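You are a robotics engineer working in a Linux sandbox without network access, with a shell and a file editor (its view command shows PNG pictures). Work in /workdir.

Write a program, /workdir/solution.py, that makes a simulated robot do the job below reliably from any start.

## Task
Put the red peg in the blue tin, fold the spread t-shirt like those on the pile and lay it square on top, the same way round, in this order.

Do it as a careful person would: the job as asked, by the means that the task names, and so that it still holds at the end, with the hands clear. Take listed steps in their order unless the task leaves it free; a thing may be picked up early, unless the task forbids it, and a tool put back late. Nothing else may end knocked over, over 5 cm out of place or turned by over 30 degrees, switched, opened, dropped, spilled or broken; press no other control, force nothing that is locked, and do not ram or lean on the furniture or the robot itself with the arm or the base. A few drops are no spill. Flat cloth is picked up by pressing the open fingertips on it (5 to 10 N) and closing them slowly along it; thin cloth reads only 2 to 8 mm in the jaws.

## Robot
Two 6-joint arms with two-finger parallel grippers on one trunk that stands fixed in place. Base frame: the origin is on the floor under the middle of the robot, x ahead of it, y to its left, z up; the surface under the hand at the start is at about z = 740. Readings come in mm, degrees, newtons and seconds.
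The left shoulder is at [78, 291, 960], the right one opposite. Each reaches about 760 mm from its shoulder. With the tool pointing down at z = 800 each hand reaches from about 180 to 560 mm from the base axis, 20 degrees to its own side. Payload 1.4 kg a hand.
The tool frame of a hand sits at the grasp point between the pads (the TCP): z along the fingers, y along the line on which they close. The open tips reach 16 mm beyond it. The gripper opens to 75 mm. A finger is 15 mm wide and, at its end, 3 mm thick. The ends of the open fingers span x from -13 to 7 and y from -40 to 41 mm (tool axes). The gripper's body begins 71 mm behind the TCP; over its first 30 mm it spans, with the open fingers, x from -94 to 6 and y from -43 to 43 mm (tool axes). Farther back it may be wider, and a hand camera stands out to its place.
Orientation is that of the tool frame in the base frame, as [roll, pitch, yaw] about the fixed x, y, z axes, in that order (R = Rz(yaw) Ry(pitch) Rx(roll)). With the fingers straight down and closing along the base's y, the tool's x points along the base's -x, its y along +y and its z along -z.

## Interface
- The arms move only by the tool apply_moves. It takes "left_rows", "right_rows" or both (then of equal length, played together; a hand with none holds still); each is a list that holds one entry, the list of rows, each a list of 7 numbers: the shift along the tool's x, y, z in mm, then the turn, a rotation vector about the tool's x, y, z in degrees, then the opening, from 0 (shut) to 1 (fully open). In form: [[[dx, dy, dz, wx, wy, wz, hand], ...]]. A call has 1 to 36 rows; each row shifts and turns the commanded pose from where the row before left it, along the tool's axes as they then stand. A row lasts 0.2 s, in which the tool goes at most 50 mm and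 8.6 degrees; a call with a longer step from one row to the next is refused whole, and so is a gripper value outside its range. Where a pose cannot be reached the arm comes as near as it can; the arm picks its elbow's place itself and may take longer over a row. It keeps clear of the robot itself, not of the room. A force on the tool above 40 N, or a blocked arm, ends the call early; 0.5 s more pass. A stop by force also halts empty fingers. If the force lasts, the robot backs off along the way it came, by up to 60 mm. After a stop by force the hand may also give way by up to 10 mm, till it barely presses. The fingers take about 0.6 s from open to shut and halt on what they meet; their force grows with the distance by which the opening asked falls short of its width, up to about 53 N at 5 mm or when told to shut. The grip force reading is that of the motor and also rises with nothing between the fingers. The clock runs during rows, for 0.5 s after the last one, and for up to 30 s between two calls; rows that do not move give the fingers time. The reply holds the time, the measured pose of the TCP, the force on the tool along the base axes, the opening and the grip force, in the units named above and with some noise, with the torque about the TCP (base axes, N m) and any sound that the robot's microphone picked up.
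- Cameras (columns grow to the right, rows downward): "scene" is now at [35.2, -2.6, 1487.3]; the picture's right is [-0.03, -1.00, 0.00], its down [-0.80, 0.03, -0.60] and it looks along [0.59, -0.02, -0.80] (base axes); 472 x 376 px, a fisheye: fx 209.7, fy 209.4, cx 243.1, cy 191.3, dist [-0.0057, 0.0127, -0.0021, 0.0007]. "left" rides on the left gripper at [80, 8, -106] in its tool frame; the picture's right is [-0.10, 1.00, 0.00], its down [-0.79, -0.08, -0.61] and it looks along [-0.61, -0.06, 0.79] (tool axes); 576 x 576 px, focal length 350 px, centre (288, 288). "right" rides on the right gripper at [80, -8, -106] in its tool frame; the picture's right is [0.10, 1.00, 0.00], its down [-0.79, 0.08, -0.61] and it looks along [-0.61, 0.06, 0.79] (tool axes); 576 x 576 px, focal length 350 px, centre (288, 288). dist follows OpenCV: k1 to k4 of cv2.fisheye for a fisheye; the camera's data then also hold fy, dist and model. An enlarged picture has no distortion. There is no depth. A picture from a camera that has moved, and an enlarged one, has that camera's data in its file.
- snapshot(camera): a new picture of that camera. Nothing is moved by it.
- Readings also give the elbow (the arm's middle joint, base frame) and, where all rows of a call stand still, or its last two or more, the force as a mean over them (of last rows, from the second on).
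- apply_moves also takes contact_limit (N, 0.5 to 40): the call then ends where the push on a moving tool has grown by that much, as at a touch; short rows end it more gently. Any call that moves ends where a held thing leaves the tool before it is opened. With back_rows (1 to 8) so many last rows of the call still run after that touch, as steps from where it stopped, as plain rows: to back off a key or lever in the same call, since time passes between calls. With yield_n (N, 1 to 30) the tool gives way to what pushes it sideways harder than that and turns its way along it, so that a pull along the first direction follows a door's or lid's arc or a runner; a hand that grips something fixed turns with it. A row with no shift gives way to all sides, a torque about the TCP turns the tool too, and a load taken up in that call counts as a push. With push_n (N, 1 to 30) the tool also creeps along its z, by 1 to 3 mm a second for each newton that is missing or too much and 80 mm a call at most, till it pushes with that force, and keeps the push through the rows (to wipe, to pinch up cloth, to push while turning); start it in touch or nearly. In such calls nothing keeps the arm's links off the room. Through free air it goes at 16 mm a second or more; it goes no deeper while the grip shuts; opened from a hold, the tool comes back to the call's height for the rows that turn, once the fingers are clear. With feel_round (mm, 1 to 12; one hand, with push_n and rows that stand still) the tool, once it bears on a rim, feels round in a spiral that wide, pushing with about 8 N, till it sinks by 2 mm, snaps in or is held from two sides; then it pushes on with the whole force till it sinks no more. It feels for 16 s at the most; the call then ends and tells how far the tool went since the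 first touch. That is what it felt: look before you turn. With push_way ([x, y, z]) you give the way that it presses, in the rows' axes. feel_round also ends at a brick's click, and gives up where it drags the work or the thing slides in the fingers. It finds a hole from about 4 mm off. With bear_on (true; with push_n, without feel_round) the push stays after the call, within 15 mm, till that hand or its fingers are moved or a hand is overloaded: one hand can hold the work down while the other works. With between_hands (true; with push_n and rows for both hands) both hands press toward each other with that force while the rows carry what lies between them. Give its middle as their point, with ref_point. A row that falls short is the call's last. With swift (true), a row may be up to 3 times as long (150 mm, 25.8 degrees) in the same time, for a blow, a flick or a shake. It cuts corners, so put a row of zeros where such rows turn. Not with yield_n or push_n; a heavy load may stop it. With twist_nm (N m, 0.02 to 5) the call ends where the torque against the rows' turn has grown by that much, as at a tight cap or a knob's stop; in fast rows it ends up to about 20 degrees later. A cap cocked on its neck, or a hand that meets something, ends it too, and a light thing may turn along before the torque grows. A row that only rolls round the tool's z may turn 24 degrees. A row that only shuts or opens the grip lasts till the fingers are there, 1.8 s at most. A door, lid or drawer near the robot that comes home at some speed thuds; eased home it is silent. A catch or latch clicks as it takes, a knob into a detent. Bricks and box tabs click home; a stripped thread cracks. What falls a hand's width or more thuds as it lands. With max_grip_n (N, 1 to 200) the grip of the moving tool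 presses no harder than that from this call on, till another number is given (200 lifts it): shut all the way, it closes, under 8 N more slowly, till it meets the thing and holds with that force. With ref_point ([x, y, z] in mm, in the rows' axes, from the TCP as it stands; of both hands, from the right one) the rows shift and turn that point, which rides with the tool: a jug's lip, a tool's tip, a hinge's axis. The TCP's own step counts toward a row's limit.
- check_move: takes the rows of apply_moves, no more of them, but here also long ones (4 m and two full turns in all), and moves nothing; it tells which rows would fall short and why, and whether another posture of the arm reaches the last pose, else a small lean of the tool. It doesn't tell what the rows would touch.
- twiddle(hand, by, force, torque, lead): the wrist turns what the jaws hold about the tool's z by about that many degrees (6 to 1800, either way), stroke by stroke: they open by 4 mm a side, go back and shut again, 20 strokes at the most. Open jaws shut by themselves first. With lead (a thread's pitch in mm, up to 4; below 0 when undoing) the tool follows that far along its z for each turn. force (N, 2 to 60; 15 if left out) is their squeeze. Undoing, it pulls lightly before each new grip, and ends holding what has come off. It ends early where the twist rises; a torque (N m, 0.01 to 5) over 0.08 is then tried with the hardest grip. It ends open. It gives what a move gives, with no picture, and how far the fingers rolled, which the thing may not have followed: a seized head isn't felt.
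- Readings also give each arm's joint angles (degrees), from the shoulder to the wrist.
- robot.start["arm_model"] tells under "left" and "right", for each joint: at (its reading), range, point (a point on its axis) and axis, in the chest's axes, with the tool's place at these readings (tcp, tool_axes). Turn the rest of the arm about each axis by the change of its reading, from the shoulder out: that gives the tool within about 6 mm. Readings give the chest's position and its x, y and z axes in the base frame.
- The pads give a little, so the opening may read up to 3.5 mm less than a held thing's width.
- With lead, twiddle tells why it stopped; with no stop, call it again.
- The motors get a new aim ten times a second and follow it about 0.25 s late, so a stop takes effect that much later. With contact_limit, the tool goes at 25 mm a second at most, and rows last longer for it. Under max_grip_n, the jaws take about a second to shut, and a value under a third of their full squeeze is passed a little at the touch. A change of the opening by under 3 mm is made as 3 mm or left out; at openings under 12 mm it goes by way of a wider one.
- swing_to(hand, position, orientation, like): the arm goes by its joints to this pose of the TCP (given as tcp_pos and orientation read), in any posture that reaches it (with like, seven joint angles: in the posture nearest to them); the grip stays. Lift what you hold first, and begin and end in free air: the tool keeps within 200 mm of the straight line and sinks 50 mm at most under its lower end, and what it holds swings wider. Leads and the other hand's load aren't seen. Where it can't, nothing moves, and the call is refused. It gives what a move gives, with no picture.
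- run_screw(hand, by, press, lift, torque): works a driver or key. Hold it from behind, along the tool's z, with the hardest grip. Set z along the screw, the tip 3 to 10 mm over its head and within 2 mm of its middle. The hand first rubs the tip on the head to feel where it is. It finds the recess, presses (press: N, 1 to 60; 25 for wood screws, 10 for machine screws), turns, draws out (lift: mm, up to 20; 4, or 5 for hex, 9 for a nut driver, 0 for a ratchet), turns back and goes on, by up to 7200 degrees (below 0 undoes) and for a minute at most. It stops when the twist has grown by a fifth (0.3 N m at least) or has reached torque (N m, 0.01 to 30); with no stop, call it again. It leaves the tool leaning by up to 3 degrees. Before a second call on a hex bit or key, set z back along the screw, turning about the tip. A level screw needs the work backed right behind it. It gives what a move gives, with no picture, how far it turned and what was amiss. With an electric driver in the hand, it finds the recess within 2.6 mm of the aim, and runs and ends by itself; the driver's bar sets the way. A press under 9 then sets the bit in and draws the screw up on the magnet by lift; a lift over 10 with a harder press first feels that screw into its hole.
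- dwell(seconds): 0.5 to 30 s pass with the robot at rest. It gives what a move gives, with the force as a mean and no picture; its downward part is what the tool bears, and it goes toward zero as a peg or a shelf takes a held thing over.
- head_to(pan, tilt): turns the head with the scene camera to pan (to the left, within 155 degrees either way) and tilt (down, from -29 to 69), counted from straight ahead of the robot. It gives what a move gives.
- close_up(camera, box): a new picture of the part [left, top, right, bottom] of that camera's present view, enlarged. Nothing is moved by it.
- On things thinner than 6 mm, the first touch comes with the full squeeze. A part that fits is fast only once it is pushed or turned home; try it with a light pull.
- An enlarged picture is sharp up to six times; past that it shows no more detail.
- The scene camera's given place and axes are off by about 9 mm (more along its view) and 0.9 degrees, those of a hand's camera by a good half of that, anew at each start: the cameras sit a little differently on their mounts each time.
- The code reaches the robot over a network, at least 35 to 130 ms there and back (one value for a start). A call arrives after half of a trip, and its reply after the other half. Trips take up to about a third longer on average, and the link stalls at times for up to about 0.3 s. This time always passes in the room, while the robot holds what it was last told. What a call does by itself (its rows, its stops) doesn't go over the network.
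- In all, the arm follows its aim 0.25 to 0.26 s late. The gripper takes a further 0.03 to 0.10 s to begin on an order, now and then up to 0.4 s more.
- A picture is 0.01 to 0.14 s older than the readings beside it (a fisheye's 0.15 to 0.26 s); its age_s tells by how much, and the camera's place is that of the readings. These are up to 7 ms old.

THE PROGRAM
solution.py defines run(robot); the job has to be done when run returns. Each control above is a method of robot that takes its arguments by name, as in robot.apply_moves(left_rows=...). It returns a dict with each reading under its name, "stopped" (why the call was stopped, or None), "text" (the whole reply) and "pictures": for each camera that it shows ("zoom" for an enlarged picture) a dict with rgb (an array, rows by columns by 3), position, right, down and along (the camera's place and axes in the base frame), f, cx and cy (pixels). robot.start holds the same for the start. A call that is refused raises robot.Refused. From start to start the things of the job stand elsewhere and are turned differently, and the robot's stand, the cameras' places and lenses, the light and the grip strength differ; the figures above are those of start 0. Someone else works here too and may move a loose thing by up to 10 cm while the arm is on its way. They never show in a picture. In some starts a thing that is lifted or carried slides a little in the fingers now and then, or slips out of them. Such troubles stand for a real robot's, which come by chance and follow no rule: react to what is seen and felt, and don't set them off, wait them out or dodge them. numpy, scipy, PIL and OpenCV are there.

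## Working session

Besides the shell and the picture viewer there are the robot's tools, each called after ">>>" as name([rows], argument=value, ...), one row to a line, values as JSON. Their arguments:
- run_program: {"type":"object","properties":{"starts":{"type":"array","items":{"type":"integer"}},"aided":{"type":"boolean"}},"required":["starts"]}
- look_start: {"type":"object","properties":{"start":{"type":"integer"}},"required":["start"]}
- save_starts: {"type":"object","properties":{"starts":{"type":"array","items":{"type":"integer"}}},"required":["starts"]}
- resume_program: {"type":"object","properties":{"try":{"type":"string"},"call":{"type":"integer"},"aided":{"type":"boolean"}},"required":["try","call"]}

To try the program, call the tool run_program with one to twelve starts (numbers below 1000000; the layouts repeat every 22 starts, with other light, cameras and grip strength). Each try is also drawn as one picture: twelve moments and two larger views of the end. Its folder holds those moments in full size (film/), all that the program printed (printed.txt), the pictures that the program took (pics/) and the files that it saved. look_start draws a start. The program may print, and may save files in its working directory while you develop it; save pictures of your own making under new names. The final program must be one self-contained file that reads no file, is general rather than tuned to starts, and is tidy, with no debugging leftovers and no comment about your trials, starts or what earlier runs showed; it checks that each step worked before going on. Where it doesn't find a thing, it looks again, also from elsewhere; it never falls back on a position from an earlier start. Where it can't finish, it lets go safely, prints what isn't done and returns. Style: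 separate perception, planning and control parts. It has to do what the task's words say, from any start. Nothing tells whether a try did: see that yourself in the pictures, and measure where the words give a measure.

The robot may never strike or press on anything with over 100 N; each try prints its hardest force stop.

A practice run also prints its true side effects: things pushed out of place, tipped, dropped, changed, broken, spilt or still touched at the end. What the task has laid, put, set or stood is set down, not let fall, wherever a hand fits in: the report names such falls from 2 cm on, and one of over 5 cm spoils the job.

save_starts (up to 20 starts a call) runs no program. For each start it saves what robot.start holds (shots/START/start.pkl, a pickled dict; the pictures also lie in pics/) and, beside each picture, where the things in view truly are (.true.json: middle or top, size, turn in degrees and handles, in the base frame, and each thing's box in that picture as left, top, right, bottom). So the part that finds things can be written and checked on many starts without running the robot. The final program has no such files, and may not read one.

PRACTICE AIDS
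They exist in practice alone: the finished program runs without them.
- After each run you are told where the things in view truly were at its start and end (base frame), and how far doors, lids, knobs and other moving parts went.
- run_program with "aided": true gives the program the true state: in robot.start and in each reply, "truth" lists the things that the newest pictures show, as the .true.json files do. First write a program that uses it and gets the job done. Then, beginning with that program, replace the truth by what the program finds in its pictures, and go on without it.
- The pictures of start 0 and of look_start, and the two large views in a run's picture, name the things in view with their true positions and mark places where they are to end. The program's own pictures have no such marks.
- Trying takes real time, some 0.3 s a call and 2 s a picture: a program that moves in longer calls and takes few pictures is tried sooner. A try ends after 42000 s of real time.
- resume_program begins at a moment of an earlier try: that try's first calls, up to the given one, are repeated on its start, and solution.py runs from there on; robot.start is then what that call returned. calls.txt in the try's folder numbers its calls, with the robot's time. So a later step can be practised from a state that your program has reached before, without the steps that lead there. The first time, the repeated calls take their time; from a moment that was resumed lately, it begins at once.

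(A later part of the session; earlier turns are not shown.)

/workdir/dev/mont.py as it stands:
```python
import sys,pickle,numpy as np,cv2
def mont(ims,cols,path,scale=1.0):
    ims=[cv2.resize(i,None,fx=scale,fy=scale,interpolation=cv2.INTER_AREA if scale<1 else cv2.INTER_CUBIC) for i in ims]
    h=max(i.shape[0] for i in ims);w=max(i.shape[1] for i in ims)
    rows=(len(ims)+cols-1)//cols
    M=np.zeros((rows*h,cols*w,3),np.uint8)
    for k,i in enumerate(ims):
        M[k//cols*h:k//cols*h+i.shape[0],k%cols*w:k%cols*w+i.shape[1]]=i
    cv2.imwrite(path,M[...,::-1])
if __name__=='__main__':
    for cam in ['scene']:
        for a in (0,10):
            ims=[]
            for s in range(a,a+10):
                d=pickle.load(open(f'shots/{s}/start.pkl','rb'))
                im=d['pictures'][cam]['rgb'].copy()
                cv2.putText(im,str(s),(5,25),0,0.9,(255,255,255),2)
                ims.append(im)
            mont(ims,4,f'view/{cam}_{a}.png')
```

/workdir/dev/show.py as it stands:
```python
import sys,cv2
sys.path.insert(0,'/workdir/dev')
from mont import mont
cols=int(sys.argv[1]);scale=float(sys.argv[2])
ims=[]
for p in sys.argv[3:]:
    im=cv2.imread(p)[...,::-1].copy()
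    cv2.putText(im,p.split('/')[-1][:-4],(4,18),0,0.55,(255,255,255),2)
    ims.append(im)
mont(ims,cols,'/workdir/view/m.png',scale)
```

>>> run_program(starts=[0,22,44,66,88,110,1,2,3,4], aided=true)

```text
start 0: the program ran to its end; ended at 17 s after 11 calls; force stops 0; side effects: none; picture: runs/006_start0/film.png
truly, at the start (base frame, mm): red peg middle [444.0, 122.0, 748.0], turned 6.0 degrees; blue tin inside top [420.0, 232.0, 744.0], turned -24.0 degrees; yellow t-shirt middle [501.0, -139.0, 742.0], its own corners (two of the hem, then the upper outer ends) [[253.0, 2.0, 742.0], [288.0, -329.0, 742.0], [642.0, -378.0, 743.0], [589.0, 124.0, 743.0]], the middle of its top edge [703.0, -118.0, 742.0], 100% lying open; blue tin middle [420.0, 232.0, 763.0], turned -114.0 degrees
truly, at the end (base frame, mm): red peg middle [444.0, 122.0, 748.0], turned 6.0 degrees; blue tin inside top [420.0, 232.0, 744.0], turned -24.0 degrees; yellow t-shirt middle [500.0, -141.0, 742.0], its own corners (two of the hem, then the upper outer ends) [[254.0, 2.0, 742.0], [288.0, -329.0, 742.0], [634.0, -381.0, 742.0], [591.0, 121.0, 743.0]], the middle of its top edge [700.0, -123.0, 742.0], 100% lying open; folded yellow t-shirt middle [411.0, -518.0, 771.0], turned -94.0 degrees; folded yellow t-shirt middle [421.0, -530.0, 750.0], turned -96.0 degrees; blue tin middle [420.0, 232.0, 763.0], turned -114.0 degrees
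[2] hover t=5.7 w=21 l p=[292.2 -89.6 834. ] d=[ 2.1 21.6 18. ] dR=[-0.5 -0.5 -0.4] F=[-3.2, 5.2, 0.3] gap=15.1 gf=0.0 
[2] hover t=5.7 w=21 r p=[ 624.7 -144.2  829.8] d=[-25.8  -0.5  13.8] dR=[ 0.1  2.2 -3.6] F=[-6.9, -2.1, 0.0] gap=15.1 gf=0.1 
     ['left hand out of reach, approached as far as the arm can: row 13 (row 13: the arm would meet the other arm; short by 23.0 mm and 0.0 degrees)', 'right hand out of reach, approached as far as the arm can: row 13 (row 13: the arm would meet the other arm; short by 23.0 mm and 3.0 degrees)']
[3] low t=6.4 w=25 l p=[289.1 -91.  816.7] d=[ 1.  41.7 50.7] dR=[ 0.6  0.3 -0.2] F=[-3.8, 4.8, -0.3] gap=15.1 gf=0.0 
[3] low t=6.4 w=25 r p=[ 627.9 -143.6  830.6] d=[-41.2   1.4  66.7] dR=[ 0.2  1.7 -3.2] F=[-5.9, -0.6, -0.4] gap=15.1 gf=0.2 
     ['right hand out of reach, approached as far as the arm can: row 1 (row 1: the arm would meet the other arm; short by 14.0 mm and 0.0 degrees)']
[4] press t=8.2 w=29 l p=[294.1 -99.2 806.8] d=[ 6.  33.5 40.8] dR=[-0.9 -0.8 -0.2] F=[-0.7, 1.1, 1.4] gap=15.1 gf=0.1 
[4] press t=8.2 w=29 r p=[ 640.5 -139.6  815.3] d=[-28.6   5.4  51.4] dR=[ 0.5  0.8 -3.1] F=[-8.8, -2.3, -0.9] gap=15.1 gf=0.2 
[5] slide t=10.4 w=36 l p=[373.4  76.7 770.1] d=[ -3.4  37.  -32.5] dR=[0.8 0.5 2.1] F=[-1.9, 1.2, 0.4] gap=15.1 gf=0.0 
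[5] slide t=10.4 w=36 r p=[ 615.9 -246.1  794.8] d=[ 15.   13.4 -14.3] dR=[-0.3 -1.4 -1.1] F=[-4.8, -0.7, 0.4] gap=15.1 gf=0.0 
[7] slide t=12.6 w=71 l p=[536.7 107.2 756.3] d=[-13.7  35.8 -46.3] dR=[1.1 2.6 1.7] F=[-7.6, 3.2, 3.7] gap=15.1 gf=0.7 
[7] slide t=12.6 w=71 r p=[ 473.8 -275.8  756.2] d=[ -4.3  19.5 -52.9] dR=[-0.1  4.3 -0.4] F=[5.2, 0.8, -1.9] gap=15.1 gf=0.2 
[9] up t=13.8 w=110 l p=[540.2 103.7 821.2] d=[  9.8  32.3 -61.4] dR=[-0.6 -1.   0.2] F=[3.4, -0.5, -0.9] gap=15.1 gf=0.0 
[9] up t=13.8 w=110 r p=[ 470.1 -274.6  839. ] d=[ 12.   20.7 -50.1] dR=[-0.1  0.9 -1.7] F=[3.9, 0.5, 0.3] gap=15.1 gf=0.0 
[10] park t=17.0 w=119 l p=[289.7 369.1 901.7] d=[  9.7  39.1 -58.3] dR=[ 0.9 -0.5 -1. ] F=[2.9, 1.5, 0.3] gap=15.1 gf=0.0 
[10] park t=17.0 w=119 r p=[ 287.  -453.5  916.5] d=[  7.   26.5 -43.5] dR=[-0.1  1.7 -4. ] F=[3.5, -1.7, -0.4] gap=15.1 gf=0.1 
    truth {'centre': [500.0, -141.0, 742.0], 'top_z': 747.0, 'own_corners': [[254.0, 2.0, 742.0], [288.0, -329.0, 742.0], [634.0, -381.0, 742.0], [591.0, 121.0, 743.0]], 'lies_open': 1.0, 'neck': [700.0, -123.0, 742.0]}

start 22: the program ran to its end; ended at 15 s after 11 calls; force stops 0; side effects: none; picture: runs/006_start22/film.png
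truly, at the start (base frame, mm): red peg middle [444.0, 122.0, 748.0], turned 6.0 degrees; blue tin inside top [420.0, 232.0, 744.0], turned -24.0 degrees; yellow t-shirt middle [501.0, -139.0, 742.0], its own corners (two of the hem, then the upper outer ends) [[253.0, 2.0, 742.0], [288.0, -329.0, 742.0], [642.0, -378.0, 743.0], [589.0, 124.0, 743.0]], the middle of its top edge [703.0, -118.0, 742.0], 100% lying open; blue tin middle [420.0, 232.0, 763.0], turned -114.0 degrees; folded yellow t-shirt middle [411.0, -518.0, 771.0], turned -94.0 degrees; folded yellow t-shirt middle [421.0, -530.0, 750.0], turned -96.0 degrees
truly, at the end (base frame, mm): red peg middle [535.0, 128.0, 748.0], turned -13.0 degrees; blue tin inside top [420.0, 232.0, 744.0], turned -24.0 degrees; yellow t-shirt middle [398.0, -49.0, 740.0], its own corners (two of the hem, then the upper outer ends) [[529.0, 172.0, 742.0], [228.0, 165.0, 741.0], [230.0, -183.0, 662.0], [654.0, -130.0, 742.0]], the middle of its top edge [414.0, -247.0, 742.0], 93% lying open; folded yellow t-shirt middle [411.0, -518.0, 771.0], turned -94.0 degrees; folded yellow t-shirt middle [421.0, -530.0, 750.0], turned -96.0 degrees; blue tin middle [420.0, 232.0, 763.0], turned -114.0 degrees
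[2] hover t=4.0 w=16 l p=[ 294.9 -112.1  821.3] d=[ 4.8 -0.9  5.3] dR=[-1.3 -1.  -0.9] F=[-4.5, 5.2, -0.3] gap=15.2 gf=0.0 
[2] hover t=4.0 w=16 r p=[ 616.  -266.2  819.4] d=[2.7 2.  3.4] dR=[ 0.1 -1.3 -1.9] F=[-7.5, -0.9, -2.1] gap=14.9 gf=0.1 
[3] low t=5.1 w=55 l p=[ 288.7 -109.7  779.1] d=[ 3.3  0.5 13.1] dR=[-0.3 -0.2 -0.1] F=[0.0, -0.3, 1.8] gap=15.2 gf=0.1 
[3] low t=5.1 w=55 r p=[ 601.9 -269.3  762.4] d=[-4.9  1.2 -3.1] dR=[-0.7  1.7 -0.6] F=[4.8, 0.7, 2.9] gap=14.9 gf=0.0 
[4] press t=6.8 w=126 l p=[ 290.3 -113.2  763.6] d=[ 4.9 -3.  -2.4] dR=[-1.  -0.7 -0.1] F=[0.4, 0.3, 2.1] gap=15.2 gf=0.0 
[4] press t=6.8 w=126 r p=[ 608.8 -268.8  761.6] d=[ 2.   1.7 -3.9] dR=[-0.5  0.4 -0.5] F=[-9.1, -1.1, 3.0] gap=14.9 gf=0.1 
[5] slide t=9.0 w=214 l p=[301.1  47.9 760.1] d=[ -0.2 -17.9   0.7] dR=[-3.   0.3  2.4] F=[1.0, -4.1, 8.5] gap=14.9 gf=0.1 
[5] slide t=9.0 w=214 r p=[ 424.8 -293.4  756.3] d=[20.6 -2.4 -1. ] dR=[-0.8 -2.4  2.1] F=[4.0, -1.3, 8.2] gap=14.9 gf=0.0 
[7] slide t=11.2 w=292 l p=[442.  165.5 758.6] d=[ 0.  -4.6 -0.8] dR=[-1.1 -1.1  1.9] F=[-3.3, 1.9, 2.0] gap=15.2 gf=0.3 
[7] slide t=11.2 w=292 r p=[ 258.2 -144.2  759.1] d=[12.6  0.9  1.8] dR=[ 0.2 -1.1  2.4] F=[2.5, -2.3, 10.3] gap=14.9 gf=0.0 
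[9] up t=12.4 w=320 l p=[428.5 169.1 825.1] d=[  6.5  -1.  -14.3] dR=[-1.  -0.7 -0.3] F=[2.1, 0.2, -1.0] gap=15.2 gf=0.1 
[9] up t=12.4 w=320 r p=[ 229.9 -146.1  824.4] d=[  4.3  -1.  -12.9] dR=[-0.  -0.4  0.3] F=[-0.2, -0.7, -1.6] gap=14.9 gf=0.1 
[10] park t=15.4 w=330 l p=[287.  330.6 948.8] d=[  7.    0.6 -11.2] dR=[-0.1 -0.4 -1.5] F=[2.3, 0.2, -0.6] gap=15.2 gf=0.1 
[10] park t=15.4 w=330 r p=[ 285.5 -479.4  954.9] d=[ 5.5  0.6 -5.1] dR=[-1.3 -1.  -1.9] F=[-2.8, 2.3, -2.2] gap=14.9 gf=0.0 
    truth {'centre': [398.0, -49.0, 740.0], 'top_z': 763.0, 'own_corners': [[529.0, 172.0, 742.0], [228.0, 165.0, 741.0], [230.0, -183.0, 662.0], [654.0, -130.0, 742.0]], 'lies_open': 0.93, 'neck': [414.0, -247.0, 742.0]}

start 44: the program ran to its end; ended at 16 s after 11 calls; force stops 0; side effects: none; picture: runs/006_start44/film.png
truly, at the start (base frame, mm): red peg middle [444.0, 122.0, 748.0], turned 6.0 degrees; blue tin inside top [420.0, 232.0, 744.0], turned -24.0 degrees; yellow t-shirt middle [501.0, -139.0, 742.0], its own corners (two of the hem, then the upper outer ends) [[253.0, 2.0, 742.0], [288.0, -329.0, 742.0], [642.0, -378.0, 743.0], [589.0, 124.0, 743.0]], the middle of its top edge [703.0, -118.0, 742.0], 100% lying open; blue tin middle [420.0, 232.0, 763.0], turned -114.0 degrees; folded yellow t-shirt middle [411.0, -518.0, 771.0], turned -94.0 degrees
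truly, at the end (base frame, mm): red peg middle [461.0, 138.0, 748.0], turned 2.0 degrees; blue tin inside top [420.0, 232.0, 744.0], turned -24.0 degrees; yellow t-shirt middle [468.0, -98.0, 744.0], its own corners (two of the hem, then the upper outer ends) [[580.0, 144.0, 742.0], [312.0, 99.0, 742.0], [237.0, -254.0, 742.0], [723.0, -139.0, 742.0]], the middle of its top edge [501.0, -287.0, 742.0], 91% lying open; folded yellow t-shirt middle [411.0, -518.0, 771.0], turned -94.0 degrees; folded yellow t-shirt middle [421.0, -530.0, 750.0], turned -96.0 degrees; blue tin middle [420.0, 232.0, 763.0], turned -114.0 degrees
[2] hover t=4.2 w=14 l p=[ 291.4 -110.7  820. ] d=[1.3 0.5 4. ] dR=[-1.3 -0.3 -0.5] F=[-4.3, 5.1, -0.7] gap=15.0 gf=0.0 
[2] hover t=4.2 w=14 r p=[ 613.5 -266.4  821.6] d=[0.2 1.8 5.6] dR=[-0.1 -1.5 -1.8] F=[-7.8, -1.6, -1.3] gap=15.0 gf=0.1 
[3] low t=5.4 w=18 l p=[ 290.4 -111.7  776.9] d=[ 1.5 -0.1 10.9] dR=[-0.6  0.1 -0.2] F=[-0.6, -0.1, 1.5] gap=15.0 gf=0.1 
[3] low t=5.4 w=18 r p=[ 609.4 -268.6  781. ] d=[ 0.1  1.7 15.5] dR=[-0.3 -0.4 -0.2] F=[-0.2, -0.3, 2.3] gap=15.0 gf=0.0 
[4] press t=7.2 w=78 l p=[ 292.4 -115.1  762.4] d=[ 3.5 -3.5 -3.6] dR=[-1.2 -0.3 -0.2] F=[-0.9, 1.6, 3.3] gap=15.0 gf=0.1 
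[4] press t=7.2 w=78 r p=[ 614.1 -268.1  761.9] d=[ 4.8  2.2 -3.6] dR=[-0.3 -0.5 -0.2] F=[-10.3, -0.8, 3.0] gap=15.0 gf=0.2 
[5] slide t=9.3 w=162 l p=[353.2  31.9 760.1] d=[ -2.3 -16.3   1.9] dR=[-2.7  0.4  2.4] F=[0.5, -4.6, 7.3] gap=15.0 gf=0.0 
[5] slide t=9.3 w=162 r p=[ 475.6 -310.1  756.5] d=[17.3 -1.5 -0.3] dR=[-0.6 -2.2  2. ] F=[4.9, -1.3, 7.7] gap=15.0 gf=0.1 
[7] slide t=11.8 w=250 l p=[527.1  92.3 760. ] d=[ 7.8 -8.2  1.8] dR=[-1.7 -2.2  0.8] F=[-3.8, 2.0, 2.0] gap=15.0 gf=0.0 
[7] slide t=11.8 w=250 r p=[ 340.  -215.5  757.7] d=[17.1 -0.8  0.9] dR=[ 0.  -2.2  0.5] F=[3.7, -3.3, 10.2] gap=15.0 gf=0.1 
[9] up t=13.1 w=282 l p=[506.1 100.9 817.8] d=[  6.8   0.4 -20.4] dR=[-0.5 -0.5 -0.1] F=[3.3, -1.5, 0.4] gap=15.0 gf=0.1 
[9] up t=13.1 w=282 r p=[ 310.8 -215.3  823.3] d=[  7.9  -0.6 -13.5] dR=[-0.1 -0.9  0.2] F=[1.1, 0.2, -1.2] gap=15.0 gf=0.1 
[10] park t=16.0 w=291 l p=[290.  330.4 947.7] d=[ 10.    0.4 -12.3] dR=[ 0.3 -1.  -1.2] F=[3.4, 0.4, 0.5] gap=15.0 gf=0.1 
[10] park t=16.0 w=291 r p=[ 284.4 -479.1  951.6] d=[ 4.4  0.9 -8.4] dR=[-1.3 -0.9 -1.7] F=[-2.5, 1.6, -1.4] gap=15.0 gf=0.0 
    truth {'centre': [468.0, -98.0, 744.0], 'top_z': 767.0, 'own_corners': [[580.0, 144.0, 742.0], [312.0, 99.0, 742.0], [237.0, -254.0, 742.0], [723.0, -139.0, 742.0]], 'lies_open': 0.91, 'neck': [501.0, -287.0, 742.0]}

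start 66: the program ran to its end; ended at 19 s after 11 calls; force stops 0; side effects: none; picture: runs/006_start66/film.png
truly, at the start (base frame, mm): red peg middle [444.0, 122.0, 748.0], turned 6.0 degrees; blue tin inside top [420.0, 232.0, 744.0], turned -24.0 degrees; yellow t-shirt middle [501.0, -139.0, 742.0], its own corners (two of the hem, then the upper outer ends) [[253.0, 2.0, 742.0], [288.0, -329.0, 742.0], [642.0, -378.0, 743.0], [589.0, 124.0, 743.0]], the middle of its top edge [703.0, -118.0, 742.0], 100% lying open; blue tin middle [420.0, 232.0, 763.0], turned -114.0 degrees; folded yellow t-shirt middle [411.0, -518.0, 771.0], turned -94.0 degrees
truly, at the end (base frame, mm): red peg middle [449.0, 134.0, 748.0], turned 1.0 degrees; blue tin inside top [420.0, 232.0, 744.0], turned -24.0 degrees; yellow t-shirt middle [524.0, -177.0, 744.0], its own corners (two of the hem, then the upper outer ends) [[649.0, 79.0, 742.0], [348.0, 21.0, 742.0], [309.0, -336.0, 742.0], [768.0, -263.0, 741.0]], the middle of its top edge [520.0, -360.0, 742.0], 94% lying open; folded yellow t-shirt middle [411.0, -518.0, 771.0], turned -94.0 degrees; folded yellow t-shirt middle [421.0, -530.0, 750.0], turned -96.0 degrees; blue tin middle [420.0, 232.0, 763.0], turned -114.0 degrees
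[2] hover t=6.3 w=25 l p=[284.8 -71.9 824.8] d=[-2.2  9.4  8.8] dR=[ 0.2  0.4 -0.7] F=[-2.6, 5.5, -0.4] gap=14.8 gf=0.1 
[2] hover t=6.3 w=25 r p=[ 650.1 -124.   818.8] d=[-8.3 -1.3  2.8] dR=[-0.2  0.7 -1.7] F=[-7.3, -2.0, -0.1] gap=15.2 gf=0.1 
     ['left hand out of reach, approached as far as the arm can: row 11 (row 11: the arm would meet the other arm; short by 8.0 mm and 0.0 degrees)']
[3] low t=7.5 w=31 l p=[289.9 -80.9 778.8] d=[ 0.7  9.9 12.8] dR=[ 0.   0.3 -0.3] F=[-1.3, 2.9, 1.3] gap=14.8 gf=0.1 
[3] low t=7.5 w=31 r p=[ 656.4 -122.   776.7] d=[-2.3  1.8 13.4] dR=[-0.2 -0.2 -0.5] F=[1.0, 0.7, 1.6] gap=15.2 gf=0.0 
[4] press t=9.4 w=86 l p=[293.4 -86.  764.6] d=[ 4.2  4.8 -1.4] dR=[-0.9 -0.4 -0.3] F=[-0.9, 1.3, 0.8] gap=14.8 gf=0.1 
[4] press t=9.4 w=86 r p=[ 670.3 -117.8  766.6] d=[11.6  6.   3.3] dR=[ 0.4 -2.1 -0.5] F=[-9.3, -2.8, 3.0] gap=15.2 gf=0.1 
[5] slide t=11.6 w=163 l p=[410.7  45.9 760.4] d=[ 0.1 -3.6  0. ] dR=[-2.1 -0.7  2. ] F=[-4.8, 2.2, 2.3] gap=14.8 gf=0.1 
[5] slide t=11.6 w=163 r p=[ 664.  -258.4  762.5] d=[28.7  5.6  6.5] dR=[-0.1 -5.2  1.2] F=[-8.3, 0.5, 3.1] gap=15.2 gf=0.3 
[7] slide t=13.9 w=235 l p=[581.8  27.7 758.3] d=[-4.   6.  -2.1] dR=[-0.7  1.   1.4] F=[-7.6, 3.2, 2.0] gap=14.8 gf=0.0 
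[7] slide t=13.9 w=235 r p=[ 522.9 -349.5  748.8] d=[19.7  5.5 -7.2] dR=[ 0.7 -1.4  1.4] F=[5.3, -1.2, 5.2] gap=15.2 gf=0.0 
[9] up t=15.3 w=275 l p=[572.1  26.2 822.7] d=[  6.3   4.5 -17.7] dR=[-1.  -0.8 -0.4] F=[2.5, -1.1, -0.1] gap=14.8 gf=0.0 
[9] up t=15.3 w=275 r p=[ 502.5 -349.9  812. ] d=[ 19.3   5.1 -24. ] dR=[ 0.4 -1.1  0.1] F=[4.2, -0.1, 0.3] gap=15.2 gf=0.1 
[10] park t=18.5 w=297 l p=[288.3 339.8 947.6] d=[  8.3   9.8 -12.4] dR=[ 0.9 -1.2 -0.7] F=[2.8, 2.1, 1.4] gap=14.8 gf=0.0 
[10] park t=18.5 w=297 r p=[ 297.8 -479.6  937.3] d=[ 17.8   0.4 -22.7] dR=[-0.2 -0.4 -1.6] F=[3.6, -2.3, 0.4] gap=15.2 gf=0.0 
    truth {'centre': [524.0, -177.0, 744.0], 'top_z': 771.0, 'own_corners': [[649.0, 79.0, 742.0], [348.0, 21.0, 742.0], [309.0, -336.0, 742.0], [768.0, -263.0, 741.0]], 'lies_open': 0.94, 'neck': [520.0, -360.0, 742.0]}

start 88: the program ran to its end; ended at 16 s after 11 calls; force stops 0; side effects: none; picture: runs/006_start88/film.png
truly, at the start (base frame, mm): red peg middle [444.0, 122.0, 748.0], turned 6.0 degrees; blue tin inside top [420.0, 232.0, 744.0], turned -24.0 degrees; yellow t-shirt middle [501.0, -139.0, 742.0], its own corners (two of the hem, then the upper outer ends) [[253.0, 2.0, 742.0], [288.0, -329.0, 742.0], [642.0, -378.0, 743.0], [589.0, 124.0, 743.0]], the middle of its top edge [703.0, -118.0, 742.0], 100% lying open; blue tin middle [420.0, 232.0, 763.0], turned -114.0 degrees; folded yellow t-shirt middle [411.0, -518.0, 771.0], turned -94.0 degrees; folded yellow t-shirt middle [421.0, -530.0, 750.0], turned -96.0 degrees
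truly, at the end (base frame, mm): red peg middle [444.0, 122.0, 748.0], turned 6.0 degrees; blue tin inside top [420.0, 232.0, 744.0], turned -24.0 degrees; yellow t-shirt middle [485.0, -175.0, 742.0], its own corners (two of the hem, then the upper outer ends) [[647.0, 57.0, 742.0], [317.0, 50.0, 742.0], [237.0, -297.0, 742.0], [739.0, -275.0, 742.0]], the middle of its top edge [491.0, -374.0, 742.0], 100% lying open; folded yellow t-shirt middle [411.0, -518.0, 771.0], turned -94.0 degrees; folded yellow t-shirt middle [421.0, -530.0, 750.0], turned -96.0 degrees; blue tin middle [420.0, 232.0, 763.0], turned -114.0 degrees
[2] hover t=4.7 w=17 l p=[281. -36. 819.] d=[-1.8  5.5  3. ] dR=[ 0.4  0.3 -0.3] F=[-2.4, 3.9, 0.3] gap=15.4 gf=0.0 
[2] hover t=4.7 w=17 r p=[ 623.2 -265.9  823.7] d=[-0.1  1.3  7.7] dR=[-0.1 -0.6 -0.7] F=[-9.9, -0.5, -0.2] gap=15.0 gf=0.1 
[3] low t=5.9 w=21 l p=[287.2 -45.8 775.4] d=[2.6 1.3 9.4] dR=[-0.1 -0.1 -0. ] F=[0.6, 0.5, 2.0] gap=15.4 gf=0.0 
[3] low t=5.9 w=21 r p=[ 620.8 -266.9  780.2] d=[ 2.2  1.9 15. ] dR=[-0.2 -0.5 -0.3] F=[0.1, 0.0, 1.9] gap=15.0 gf=0.0 
[4] press t=7.7 w=57 l p=[289.9 -50.2 761.7] d=[ 5.3 -3.1 -4.3] dR=[-0.9 -0.7 -0. ] F=[-0.1, 0.6, 2.7] gap=15.4 gf=0.2 
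[4] press t=7.7 w=57 r p=[ 626.1 -266.6  763.1] d=[ 7.5  2.2 -2.1] dR=[-0.3 -0.9 -0.3] F=[-9.0, -1.2, 2.6] gap=15.0 gf=0.2 
[5] slide t=9.8 w=153 l p=[418.8  59.  759.8] d=[  0.  -10.6   2.3] dR=[-2.5 -1.   2.3] F=[-4.1, 2.0, 4.8] gap=15.4 gf=0.0 
[5] slide t=9.8 w=153 r p=[ 500.  -345.2  757. ] d=[19.4  1.   0.1] dR=[-0.3 -2.1  1.8] F=[5.2, -0.6, 8.0] gap=15.0 gf=0.1 
[7] slide t=12.0 w=225 l p=[587.4  37.6 758.2] d=[-5.8  0.6  0.7] dR=[-0.7  1.   1.4] F=[-7.4, 2.3, 2.1] gap=15.4 gf=0.0 
[7] slide t=12.0 w=225 r p=[ 350.4 -292.6  757.4] d=[24.8 -5.4  0.5] dR=[-0.3 -3.5  1.6] F=[3.0, -2.7, 10.7] gap=15.0 gf=0.5 
[9] up t=13.2 w=249 l p=[580.   34.1 823.3] d=[  6.8  -2.9 -14.2] dR=[-1.4 -1.2 -0.4] F=[4.5, -2.4, 0.7] gap=15.4 gf=0.0 
[9] up t=13.2 w=249 r p=[ 313.6 -286.8  822.1] d=[  8.    0.4 -14.8] dR=[-0.2 -0.6  0.2] F=[0.8, -0.5, -1.3] gap=15.0 gf=0.0 
[10] park t=16.4 w=255 l p=[287.6 333.4 947.3] d=[  7.6   3.4 -12.7] dR=[ 1.  -1.1 -0.8] F=[3.0, 0.9, 0.0] gap=15.4 gf=0.1 
[10] park t=16.4 w=255 r p=[ 286.8 -479.3  950.5] d=[ 6.8  0.7 -9.5] dR=[-1.1 -0.8 -1.4] F=[-3.0, 1.5, -1.9] gap=15.0 gf=0.2 
    truth {'centre': [485.0, -175.0, 742.0], 'top_z': 748.0, 'own_corners': [[647.0, 57.0, 742.0], [317.0, 50.0, 742.0], [237.0, -297.0, 742.0], [739.0, -275.0, 742.0]], 'lies_open': 1.0, 'neck': [491.0, -374.0, 742.0]}

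start 110: the program ran to its end; ended at 14 s after 11 calls; force stops 0; side effects: none; picture: runs/006_start110/film.png
truly, at the start (base frame, mm): red peg middle [444.0, 122.0, 748.0], turned 6.0 degrees; blue tin inside top [420.0, 232.0, 744.0], turned -24.0 degrees; yellow t-shirt middle [501.0, -139.0, 742.0], its own corners (two of the hem, then the upper outer ends) [[253.0, 2.0, 742.0], [288.0, -329.0, 742.0], [642.0, -378.0, 743.0], [589.0, 124.0, 743.0]], the middle of its top edge [703.0, -118.0, 742.0], 100% lying open; blue tin middle [420.0, 232.0, 763.0], turned -114.0 degrees; folded yellow t-shirt middle [411.0, -518.0, 771.0], turned -94.0 degrees; folded yellow t-shirt middle [421.0, -530.0, 750.0], turned -96.0 degrees
truly, at the end (base frame, mm): red peg middle [444.0, 122.0, 748.0], turned 6.0 degrees; blue tin inside top [420.0, 232.0, 744.0], turned -24.0 degrees; yellow t-shirt middle [501.0, -139.0, 742.0], its own corners (two of the hem, then the upper outer ends) [[253.0, 2.0, 742.0], [288.0, -329.0, 742.0], [642.0, -378.0, 743.0], [589.0, 124.0, 743.0]], the middle of its top edge [703.0, -118.0, 742.0], 100% lying open; folded yellow t-shirt middle [411.0, -518.0, 771.0], turned -94.0 degrees; folded yellow t-shirt middle [421.0, -530.0, 750.0], turned -96.0 degrees; blue tin middle [420.0, 232.0, 763.0], turned -114.0 degrees
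rm; short by 30.0 mm and 0.0 degrees)', 'right hand out of reach, approached as far as the arm can: row 10 (row 10: the arm would meet the other arm; short by 22.0 mm and 4.0 degrees)']
[3] low t=6.1 w=24 l p=[291.4 -89.7 823. ] d=[ 1.  48.1 57. ] dR=[ 0.4  0.8 -0.3] F=[-2.6, 5.6, -0.8] gap=15.0 gf=0.1 
[3] low t=6.1 w=24 r p=[ 626.9 -146.   832.6] d=[-41.4  -3.4  68.7] dR=[ 0.2  2.3 -3.7] F=[-7.0, -2.5, 1.1] gap=14.3 gf=0.0 
     ['right hand out of reach, approached as far as the arm can: row 1 (row 1: the arm would meet the other arm; short by 16.0 mm and 0.0 degrees)']
[4] press t=7.9 w=31 l p=[296.2 -97.8 813.5] d=[ 5.8 40.  47.5] dR=[-1.2 -0.3 -0.2] F=[-0.1, 0.9, 1.5] gap=15.0 gf=0.0 
[4] press t=7.9 w=31 r p=[ 640.3 -142.8  819.4] d=[-28.   -0.2  55.5] dR=[ 0.6  1.2 -3.7] F=[-8.9, -3.6, 0.6] gap=14.3 gf=0.1 
[5] slide t=9.6 w=40 l p=[294.3   1.3 781.2] d=[-77.1 -45.6 -28.1] dR=[ 1.4  1.  30.9] F=[2.6, -4.0, -1.4] gap=15.0 gf=0.0 
[5] slide t=9.6 w=40 r p=[ 663.3 -185.9  807.2] d=[57.  80.8 -5.2] dR=[ -9. -13.  27.] F=[-5.2, -1.1, 0.2] gap=14.3 gf=0.0 
     ['right hand out of reach, approached as far as the arm can: row 4 (row 4: the arm is stretched; short by 6.0 mm and 2.0 degrees)']
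[7] slide t=10.6 w=65 l p=[304.1  21.9 779. ] d=[-248.   -58.4  -30.3] dR=[-0.4 11.  73.8] F=[3.7, -1.8, -2.7] gap=15.0 gf=0.1 
[7] slide t=10.6 w=65 r p=[ 657.3 -187.6  801.6] d=[181.  116.6 -10.8] dR=[-15.6 -26.3  74.2] F=[-4.6, -1.5, 1.0] gap=14.3 gf=0.0 
     ['right hand out of reach, approached as far as the arm can: row 1 (row 1: the arm is stretched; short by 14.0 mm and 6.0 degrees)']
[9] up t=11.9 w=72 l p=[315.3  10.9 858.4] d=[-216.8  -69.4  -30.9] dR=[-2.5 10.7 72.2] F=[0.3, 0.0, -1.4] gap=15.0 gf=0.1 
[9] up t=11.9 w=72 r p=[ 615.4 -211.5  859.4] d=[159.1  92.7 -33. ] dR=[-15.1 -24.9  73.3] F=[7.3, 1.2, 1.0] gap=14.3 gf=0.1 
[10] park t=13.9 w=79 l p=[175.6 -60.3 922.3] d=[-104.4 -390.3  -37.7] dR=[-0.8  4.4 19. ] F=[1.7, -4.0, 1.0] gap=15.0 gf=0.1 
[10] park t=13.9 w=79 r p=[ 656.3 -308.4  924.7] d=[376.3 171.6 -35.3] dR=[-10.  -29.7  47.5] F=[-4.5, 0.5, -0.6] gap=14.3 gf=0.0 
     ["right hand out of reach, approached as far as the arm can: row 6 (row 6: the arm can't take that pose from this posture; short by 7.0 mm and 1.0 degrees)"]
    truth {'centre': [501.0, -139.0, 742.0], 'top_z': 747.0, 'own_corners': [[253.0, 2.0, 742.0], [288.0, -329.0, 742.0], [642.0, -378.0, 743.0], [589.0, 124.0, 743.0]], 'lies_open': 1.0, 'neck': [703.0, -118.0, 742.0]}

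start 1: the program ran to its end; ended at 138 s after 81 calls; force stops 0; side effects: none; picture: runs/006_start1/film.png
truly, at the start (base frame, mm): red peg middle [498.0, 79.0, 748.0], turned -12.0 degrees; blue tin inside top [555.0, 174.0, 744.0], turned -8.0 degrees; yellow t-shirt middle [501.0, -189.0, 742.0], its own corners (two of the hem, then the upper outer ends) [[253.0, -48.0, 742.0], [288.0, -379.0, 742.0], [642.0, -428.0, 743.0], [589.0, 74.0, 743.0]], the middle of its top edge [703.0, -168.0, 742.0], 100% lying open; blue tin middle [555.0, 174.0, 763.0], turned -98.0 degrees; folded yellow t-shirt middle [471.0, -564.0, 771.0], turned -74.0 degrees
truly, at the end (base frame, mm): red peg middle [498.0, 79.0, 748.0], turned -12.0 degrees; blue tin inside top [555.0, 174.0, 744.0], turned -8.0 degrees; yellow t-shirt middle [501.0, -189.0, 742.0], its own corners (two of the hem, then the upper outer ends) [[253.0, -48.0, 742.0], [288.0, -379.0, 742.0], [642.0, -428.0, 743.0], [589.0, 74.0, 743.0]], the middle of its top edge [703.0, -168.0, 742.0], 100% lying open; folded yellow t-shirt middle [471.0, -564.0, 771.0], turned -74.0 degrees; folded yellow t-shirt middle [484.0, -563.0, 750.0], turned -77.0 degrees; blue tin middle [555.0, 174.0, 763.0], turned -98.0 degrees; medium clay pot middle [360.0, 710.0, 1141.0], turned 0.0 degrees
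[2] park t=3.4 w=11 l p=[280.8 329.6 961.4] d=[ 0.8 -0.4  1.4] dR=[ 0.2 -0.2  2.1] F=[0.2, 0.4, 0.3] gap=75.0 gf=0.0 
[2] park t=3.4 w=11 r p=[ 276.7 -478.   956.9] d=[-3.3  2.  -3.1] dR=[-0.4 -0.1 -2.1] F=[-2.8, 2.0, -1.5] gap=75.0 gf=0.1 
[42] up t=75.0 w=261 l p=[343.5 -21.6 888.9] d=[ -2.5   0.  -11.1] dR=[ 1.3  1.6 -1.2] F=[2.4, -3.0, 0.0] gap=44.9 gf=0.1 
[43] park t=77.4 w=267 l p=[278.3 331.2 949.9] d=[ -1.7   1.2 -10.1] dR=[0.5 0.4 0.8] F=[-1.4, -0.1, -1.3] gap=44.9 gf=0.1 
[80] up t=136.9 w=444 r p=[ 315.6 -348.2  893.8] d=[ 7.   0.3 -6.2] dR=[-0.7 -0.8 -0.3] F=[3.6, -0.1, 0.3] gap=44.9 gf=0.0 
[81] park t=138.3 w=448 r p=[ 280.3 -480.1  960.7] d=[ 0.3 -0.1  0.7] dR=[-1.3 -1.  -2.6] F=[-3.6, 2.0, -1.0] gap=44.9 gf=0.0

start 2: the program ran to its end; ended at 141 s after 81 calls; force stops 0; side effects: none; picture: runs/006_start2/film.png
truly, at the start (base frame, mm): red peg middle [343.0, 83.0, 748.0], turned -46.0 degrees; blue tin inside top [581.0, 235.0, 744.0], turned 19.0 degrees; yellow t-shirt middle [501.0, -139.0, 742.0], its own corners (two of the hem, then the upper outer ends) [[253.0, 2.0, 742.0], [288.0, -329.0, 742.0], [642.0, -378.0, 743.0], [589.0, 124.0, 743.0]], the middle of its top edge [703.0, -118.0, 742.0], 100% lying open; blue tin middle [581.0, 235.0, 763.0], turned -71.0 degrees
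truly, at the end (base frame, mm): red peg middle [343.0, 83.0, 748.0], turned -46.0 degrees; blue tin inside top [581.0, 235.0, 744.0], turned 19.0 degrees; yellow t-shirt middle [501.0, -139.0, 742.0], its own corners (two of the hem, then the upper outer ends) [[253.0, 2.0, 742.0], [288.0, -329.0, 742.0], [642.0, -378.0, 743.0], [589.0, 124.0, 743.0]], the middle of its top edge [703.0, -118.0, 742.0], 100% lying open; folded yellow t-shirt middle [457.0, -501.0, 771.0], turned -108.0 degrees; folded yellow t-shirt middle [463.0, -510.0, 750.0], turned -110.0 degrees; blue tin middle [581.0, 235.0, 763.0], turned -71.0 degrees
[2] park t=3.4 w=11 l p=[280.6 329.2 959.9] d=[ 0.6 -0.8 -0.1] dR=[-0.1  0.6  1.1] F=[2.6, -0.5, 1.6] gap=75.0 gf=0.1 
[2] park t=3.4 w=11 r p=[ 276.3 -479.8  959. ] d=[-3.7  0.2 -1. ] dR=[-0.8 -0.2 -2.3] F=[-2.1, 1.5, -1.6] gap=75.0 gf=0.0 
[42] up t=79.3 w=260 l p=[254.6 -14.7 890.5] d=[ 0.5 -4.1 -9.5] dR=[-0.6  0.5 -1.2] F=[0.2, -0.3, -1.3] gap=45.0 gf=0.0 
[43] park t=83.1 w=268 l p=[280.9 333.2 957.8] d=[ 0.9  3.2 -2.2] dR=[ 0.9 -0.5 -1.1] F=[-2.5, -0.8, -2.0] gap=45.0 gf=0.0 
[80] up t=139.2 w=420 r p=[ 200.2 -148.8  897.3] d=[ 4.   3.5 -2.7] dR=[ 1.3 -0.9  0.9] F=[0.8, -1.7, -1.2] gap=45.0 gf=0.1 
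[81] park t=141.3 w=425 r p=[ 282.2 -477.2  959.5] d=[ 2.2  2.8 -0.5] dR=[ 0.1 -1.7 -1.6] F=[-1.9, 1.7, -1.5] gap=45.0 gf=0.1

start 3: the program ran to its end; ended at 134 s after 81 calls; force stops 0; side effects: none; picture: runs/006_start3/film.png
truly, at the start (base frame, mm): red peg middle [303.0, 119.0, 748.0], turned -51.0 degrees; blue tin inside top [471.0, 271.0, 744.0], turned 35.0 degrees; yellow t-shirt middle [451.0, -139.0, 742.0], its own corners (two of the hem, then the upper outer ends) [[203.0, 2.0, 742.0], [238.0, -329.0, 742.0], [592.0, -378.0, 743.0], [539.0, 124.0, 743.0]], the middle of its top edge [653.0, -118.0, 742.0], 100% lying open; blue tin middle [471.0, 271.0, 763.0], turned -55.0 degrees
truly, at the end (base frame, mm): red peg middle [303.0, 119.0, 748.0], turned -51.0 degrees; blue tin inside top [471.0, 271.0, 744.0], turned 35.0 degrees; yellow t-shirt middle [451.0, -139.0, 742.0], its own corners (two of the hem, then the upper outer ends) [[203.0, 2.0, 742.0], [238.0, -329.0, 742.0], [592.0, -378.0, 743.0], [539.0, 124.0, 743.0]], the middle of its top edge [653.0, -118.0, 742.0], 100% lying open; folded yellow t-shirt middle [330.0, -514.0, 771.0], turned -90.0 degrees; folded yellow t-shirt middle [341.0, -523.0, 750.0], turned -93.0 degrees; blue tin middle [471.0, 271.0, 763.0], turned -55.0 degrees
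[2] park t=3.7 w=12 l p=[280.1 329.7 960. ] d=[ 0.1 -0.3  0. ] dR=[0.4 0.9 1. ] F=[3.2, 0.0, 1.2] gap=75.0 gf=0.1 
[2] park t=3.7 w=12 r p=[ 275.1 -477.5  959.8] d=[-4.9  2.5 -0.2] dR=[-0.3  0.5 -2.1] F=[-3.0, 1.4, -0.9] gap=75.0 gf=0.1 
[42] up t=79.8 w=285 l p=[ 261.5 -161.6  880.3] d=[  0.8   0.  -19.7] dR=[ 1.1  0.7 -0.9] F=[-0.8, -0.5, -1.7] gap=44.9 gf=0.0 
[43] park t=83.6 w=296 l p=[278.  330.5 957.4] d=[-2.   0.5 -2.6] dR=[ 0.8 -0.8 -0.1] F=[-3.2, -0.1, -1.3] gap=44.9 gf=0.1 
[80] up t=132.3 w=433 r p=[ 292.  -373.   899.1] d=[ 9.2 -1.1 -0.9] dR=[-0.4 -1.4 -0.3] F=[2.1, 0.4, 0.5] gap=44.9 gf=0.1 
[81] park t=133.7 w=436 r p=[ 284.4 -483.4  960.8] d=[ 4.4 -3.4  0.8] dR=[-1.3 -1.4  0.9] F=[-1.8, 1.6, -0.8] gap=44.9 gf=0.0

start 4: the program ran to its end; ended at 144 s after 81 calls; force stops 0; side effects: none; picture: runs/006_start4/film.png
truly, at the start (base frame, mm): red peg middle [450.0, 71.0, 748.0], turned -23.0 degrees; yellow t-shirt middle [551.0, -189.0, 742.0], its own corners (two of the hem, then the upper outer ends) [[303.0, -48.0, 742.0], [338.0, -379.0, 742.0], [692.0, -428.0, 743.0], [639.0, 74.0, 743.0]], the middle of its top edge [753.0, -168.0, 742.0], 100% lying open; blue tin middle [514.0, 177.0, 763.0], turned -100.0 degrees; folded yellow t-shirt middle [475.0, -556.0, 771.0], turned -94.0 degrees; folded yellow t-shirt middle [485.0, -568.0, 750.0], turned -96.0 degrees
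truly, at the end (base frame, mm): red peg middle [450.0, 71.0, 748.0], turned -23.0 degrees; blue tin inside top [514.0, 177.0, 744.0], turned -10.0 degrees; yellow t-shirt middle [551.0, -189.0, 742.0], its own corners (two of the hem, then the upper outer ends) [[303.0, -48.0, 742.0], [338.0, -379.0, 742.0], [692.0, -428.0, 743.0], [639.0, 74.0, 743.0]], the middle of its top edge [753.0, -168.0, 742.0], 100% lying open; folded yellow t-shirt middle [475.0, -556.0, 771.0], turned -94.0 degrees; folded yellow t-shirt middle [485.0, -568.0, 750.0], turned -96.0 degrees; blue tin middle [514.0, 177.0, 763.0], turned -100.0 degrees; medium clay pot middle [410.0, 710.0, 1141.0], turned 0.0 degrees
[2] park t=3.0 w=10 l p=[282.4 326.2 961.1] d=[ 2.4 -3.8  1.1] dR=[0.1 0.5 2.1] F=[3.1, -0.3, 0.8] gap=75.0 gf=0.1 
[2] park t=3.0 w=10 r p=[ 280.1 -477.   958. ] d=[ 0.1  3.  -2. ] dR=[-0.5 -0.3 -1.9] F=[-2.7, 1.7, -1.8] gap=75.0 gf=0.1 
[42] up t=78.6 w=259 l p=[357.4 -36.2 886.3] d=[ -7.1   7.5 -13.7] dR=[ 2.4  3.  -1.3] F=[3.5, -3.4, -0.6] gap=45.0 gf=0.0 
[43] park t=80.9 w=264 l p=[284.  329.2 953.7] d=[ 4.  -0.8 -6.3] dR=[-0.6 -0.1  2.4] F=[-0.1, 0.9, -0.4] gap=45.0 gf=0.0 
[80] up t=142.4 w=424 r p=[ 239.9 -158.1  897.3] d=[ 2.2  2.9 -2.7] dR=[0.9 0.  0.9] F=[0.1, -1.7, -1.9] gap=45.0 gf=0.2 
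[81] park t=144.4 w=431 r p=[ 284.1 -479.9  958.1] d=[ 4.1  0.1 -1.9] dR=[-0.6 -1.8 -0.7] F=[-2.1, 1.1, -1.4] gap=45.0 gf=0.0
```

```bash
cd /workdir/runs; ls -l --time-style=full-iso 006*/calls.txt | awk '{print $7,$9}'; python3 /workdir/dev/show.py 4 0.9 $(for s in 22 44 66 88; do ls 006_start$s/pics/*zoom.png | tail -1; done)
```

```text
00:00:00.000000000 006_start0/calls.txt
00:00:00.000000000 006_start1/calls.txt
00:00:00.000000000 006_start110/calls.txt
00:00:00.000000000 006_start2/calls.txt
00:00:00.000000000 006_start22/calls.txt
00:00:00.000000000 006_start3/calls.txt
00:00:00.000000000 006_start4/calls.txt
00:00:00.000000000 006_start44/calls.txt
00:00:00.000000000 006_start66/calls.txt
00:00:00.000000000 006_start88/calls.txt
```

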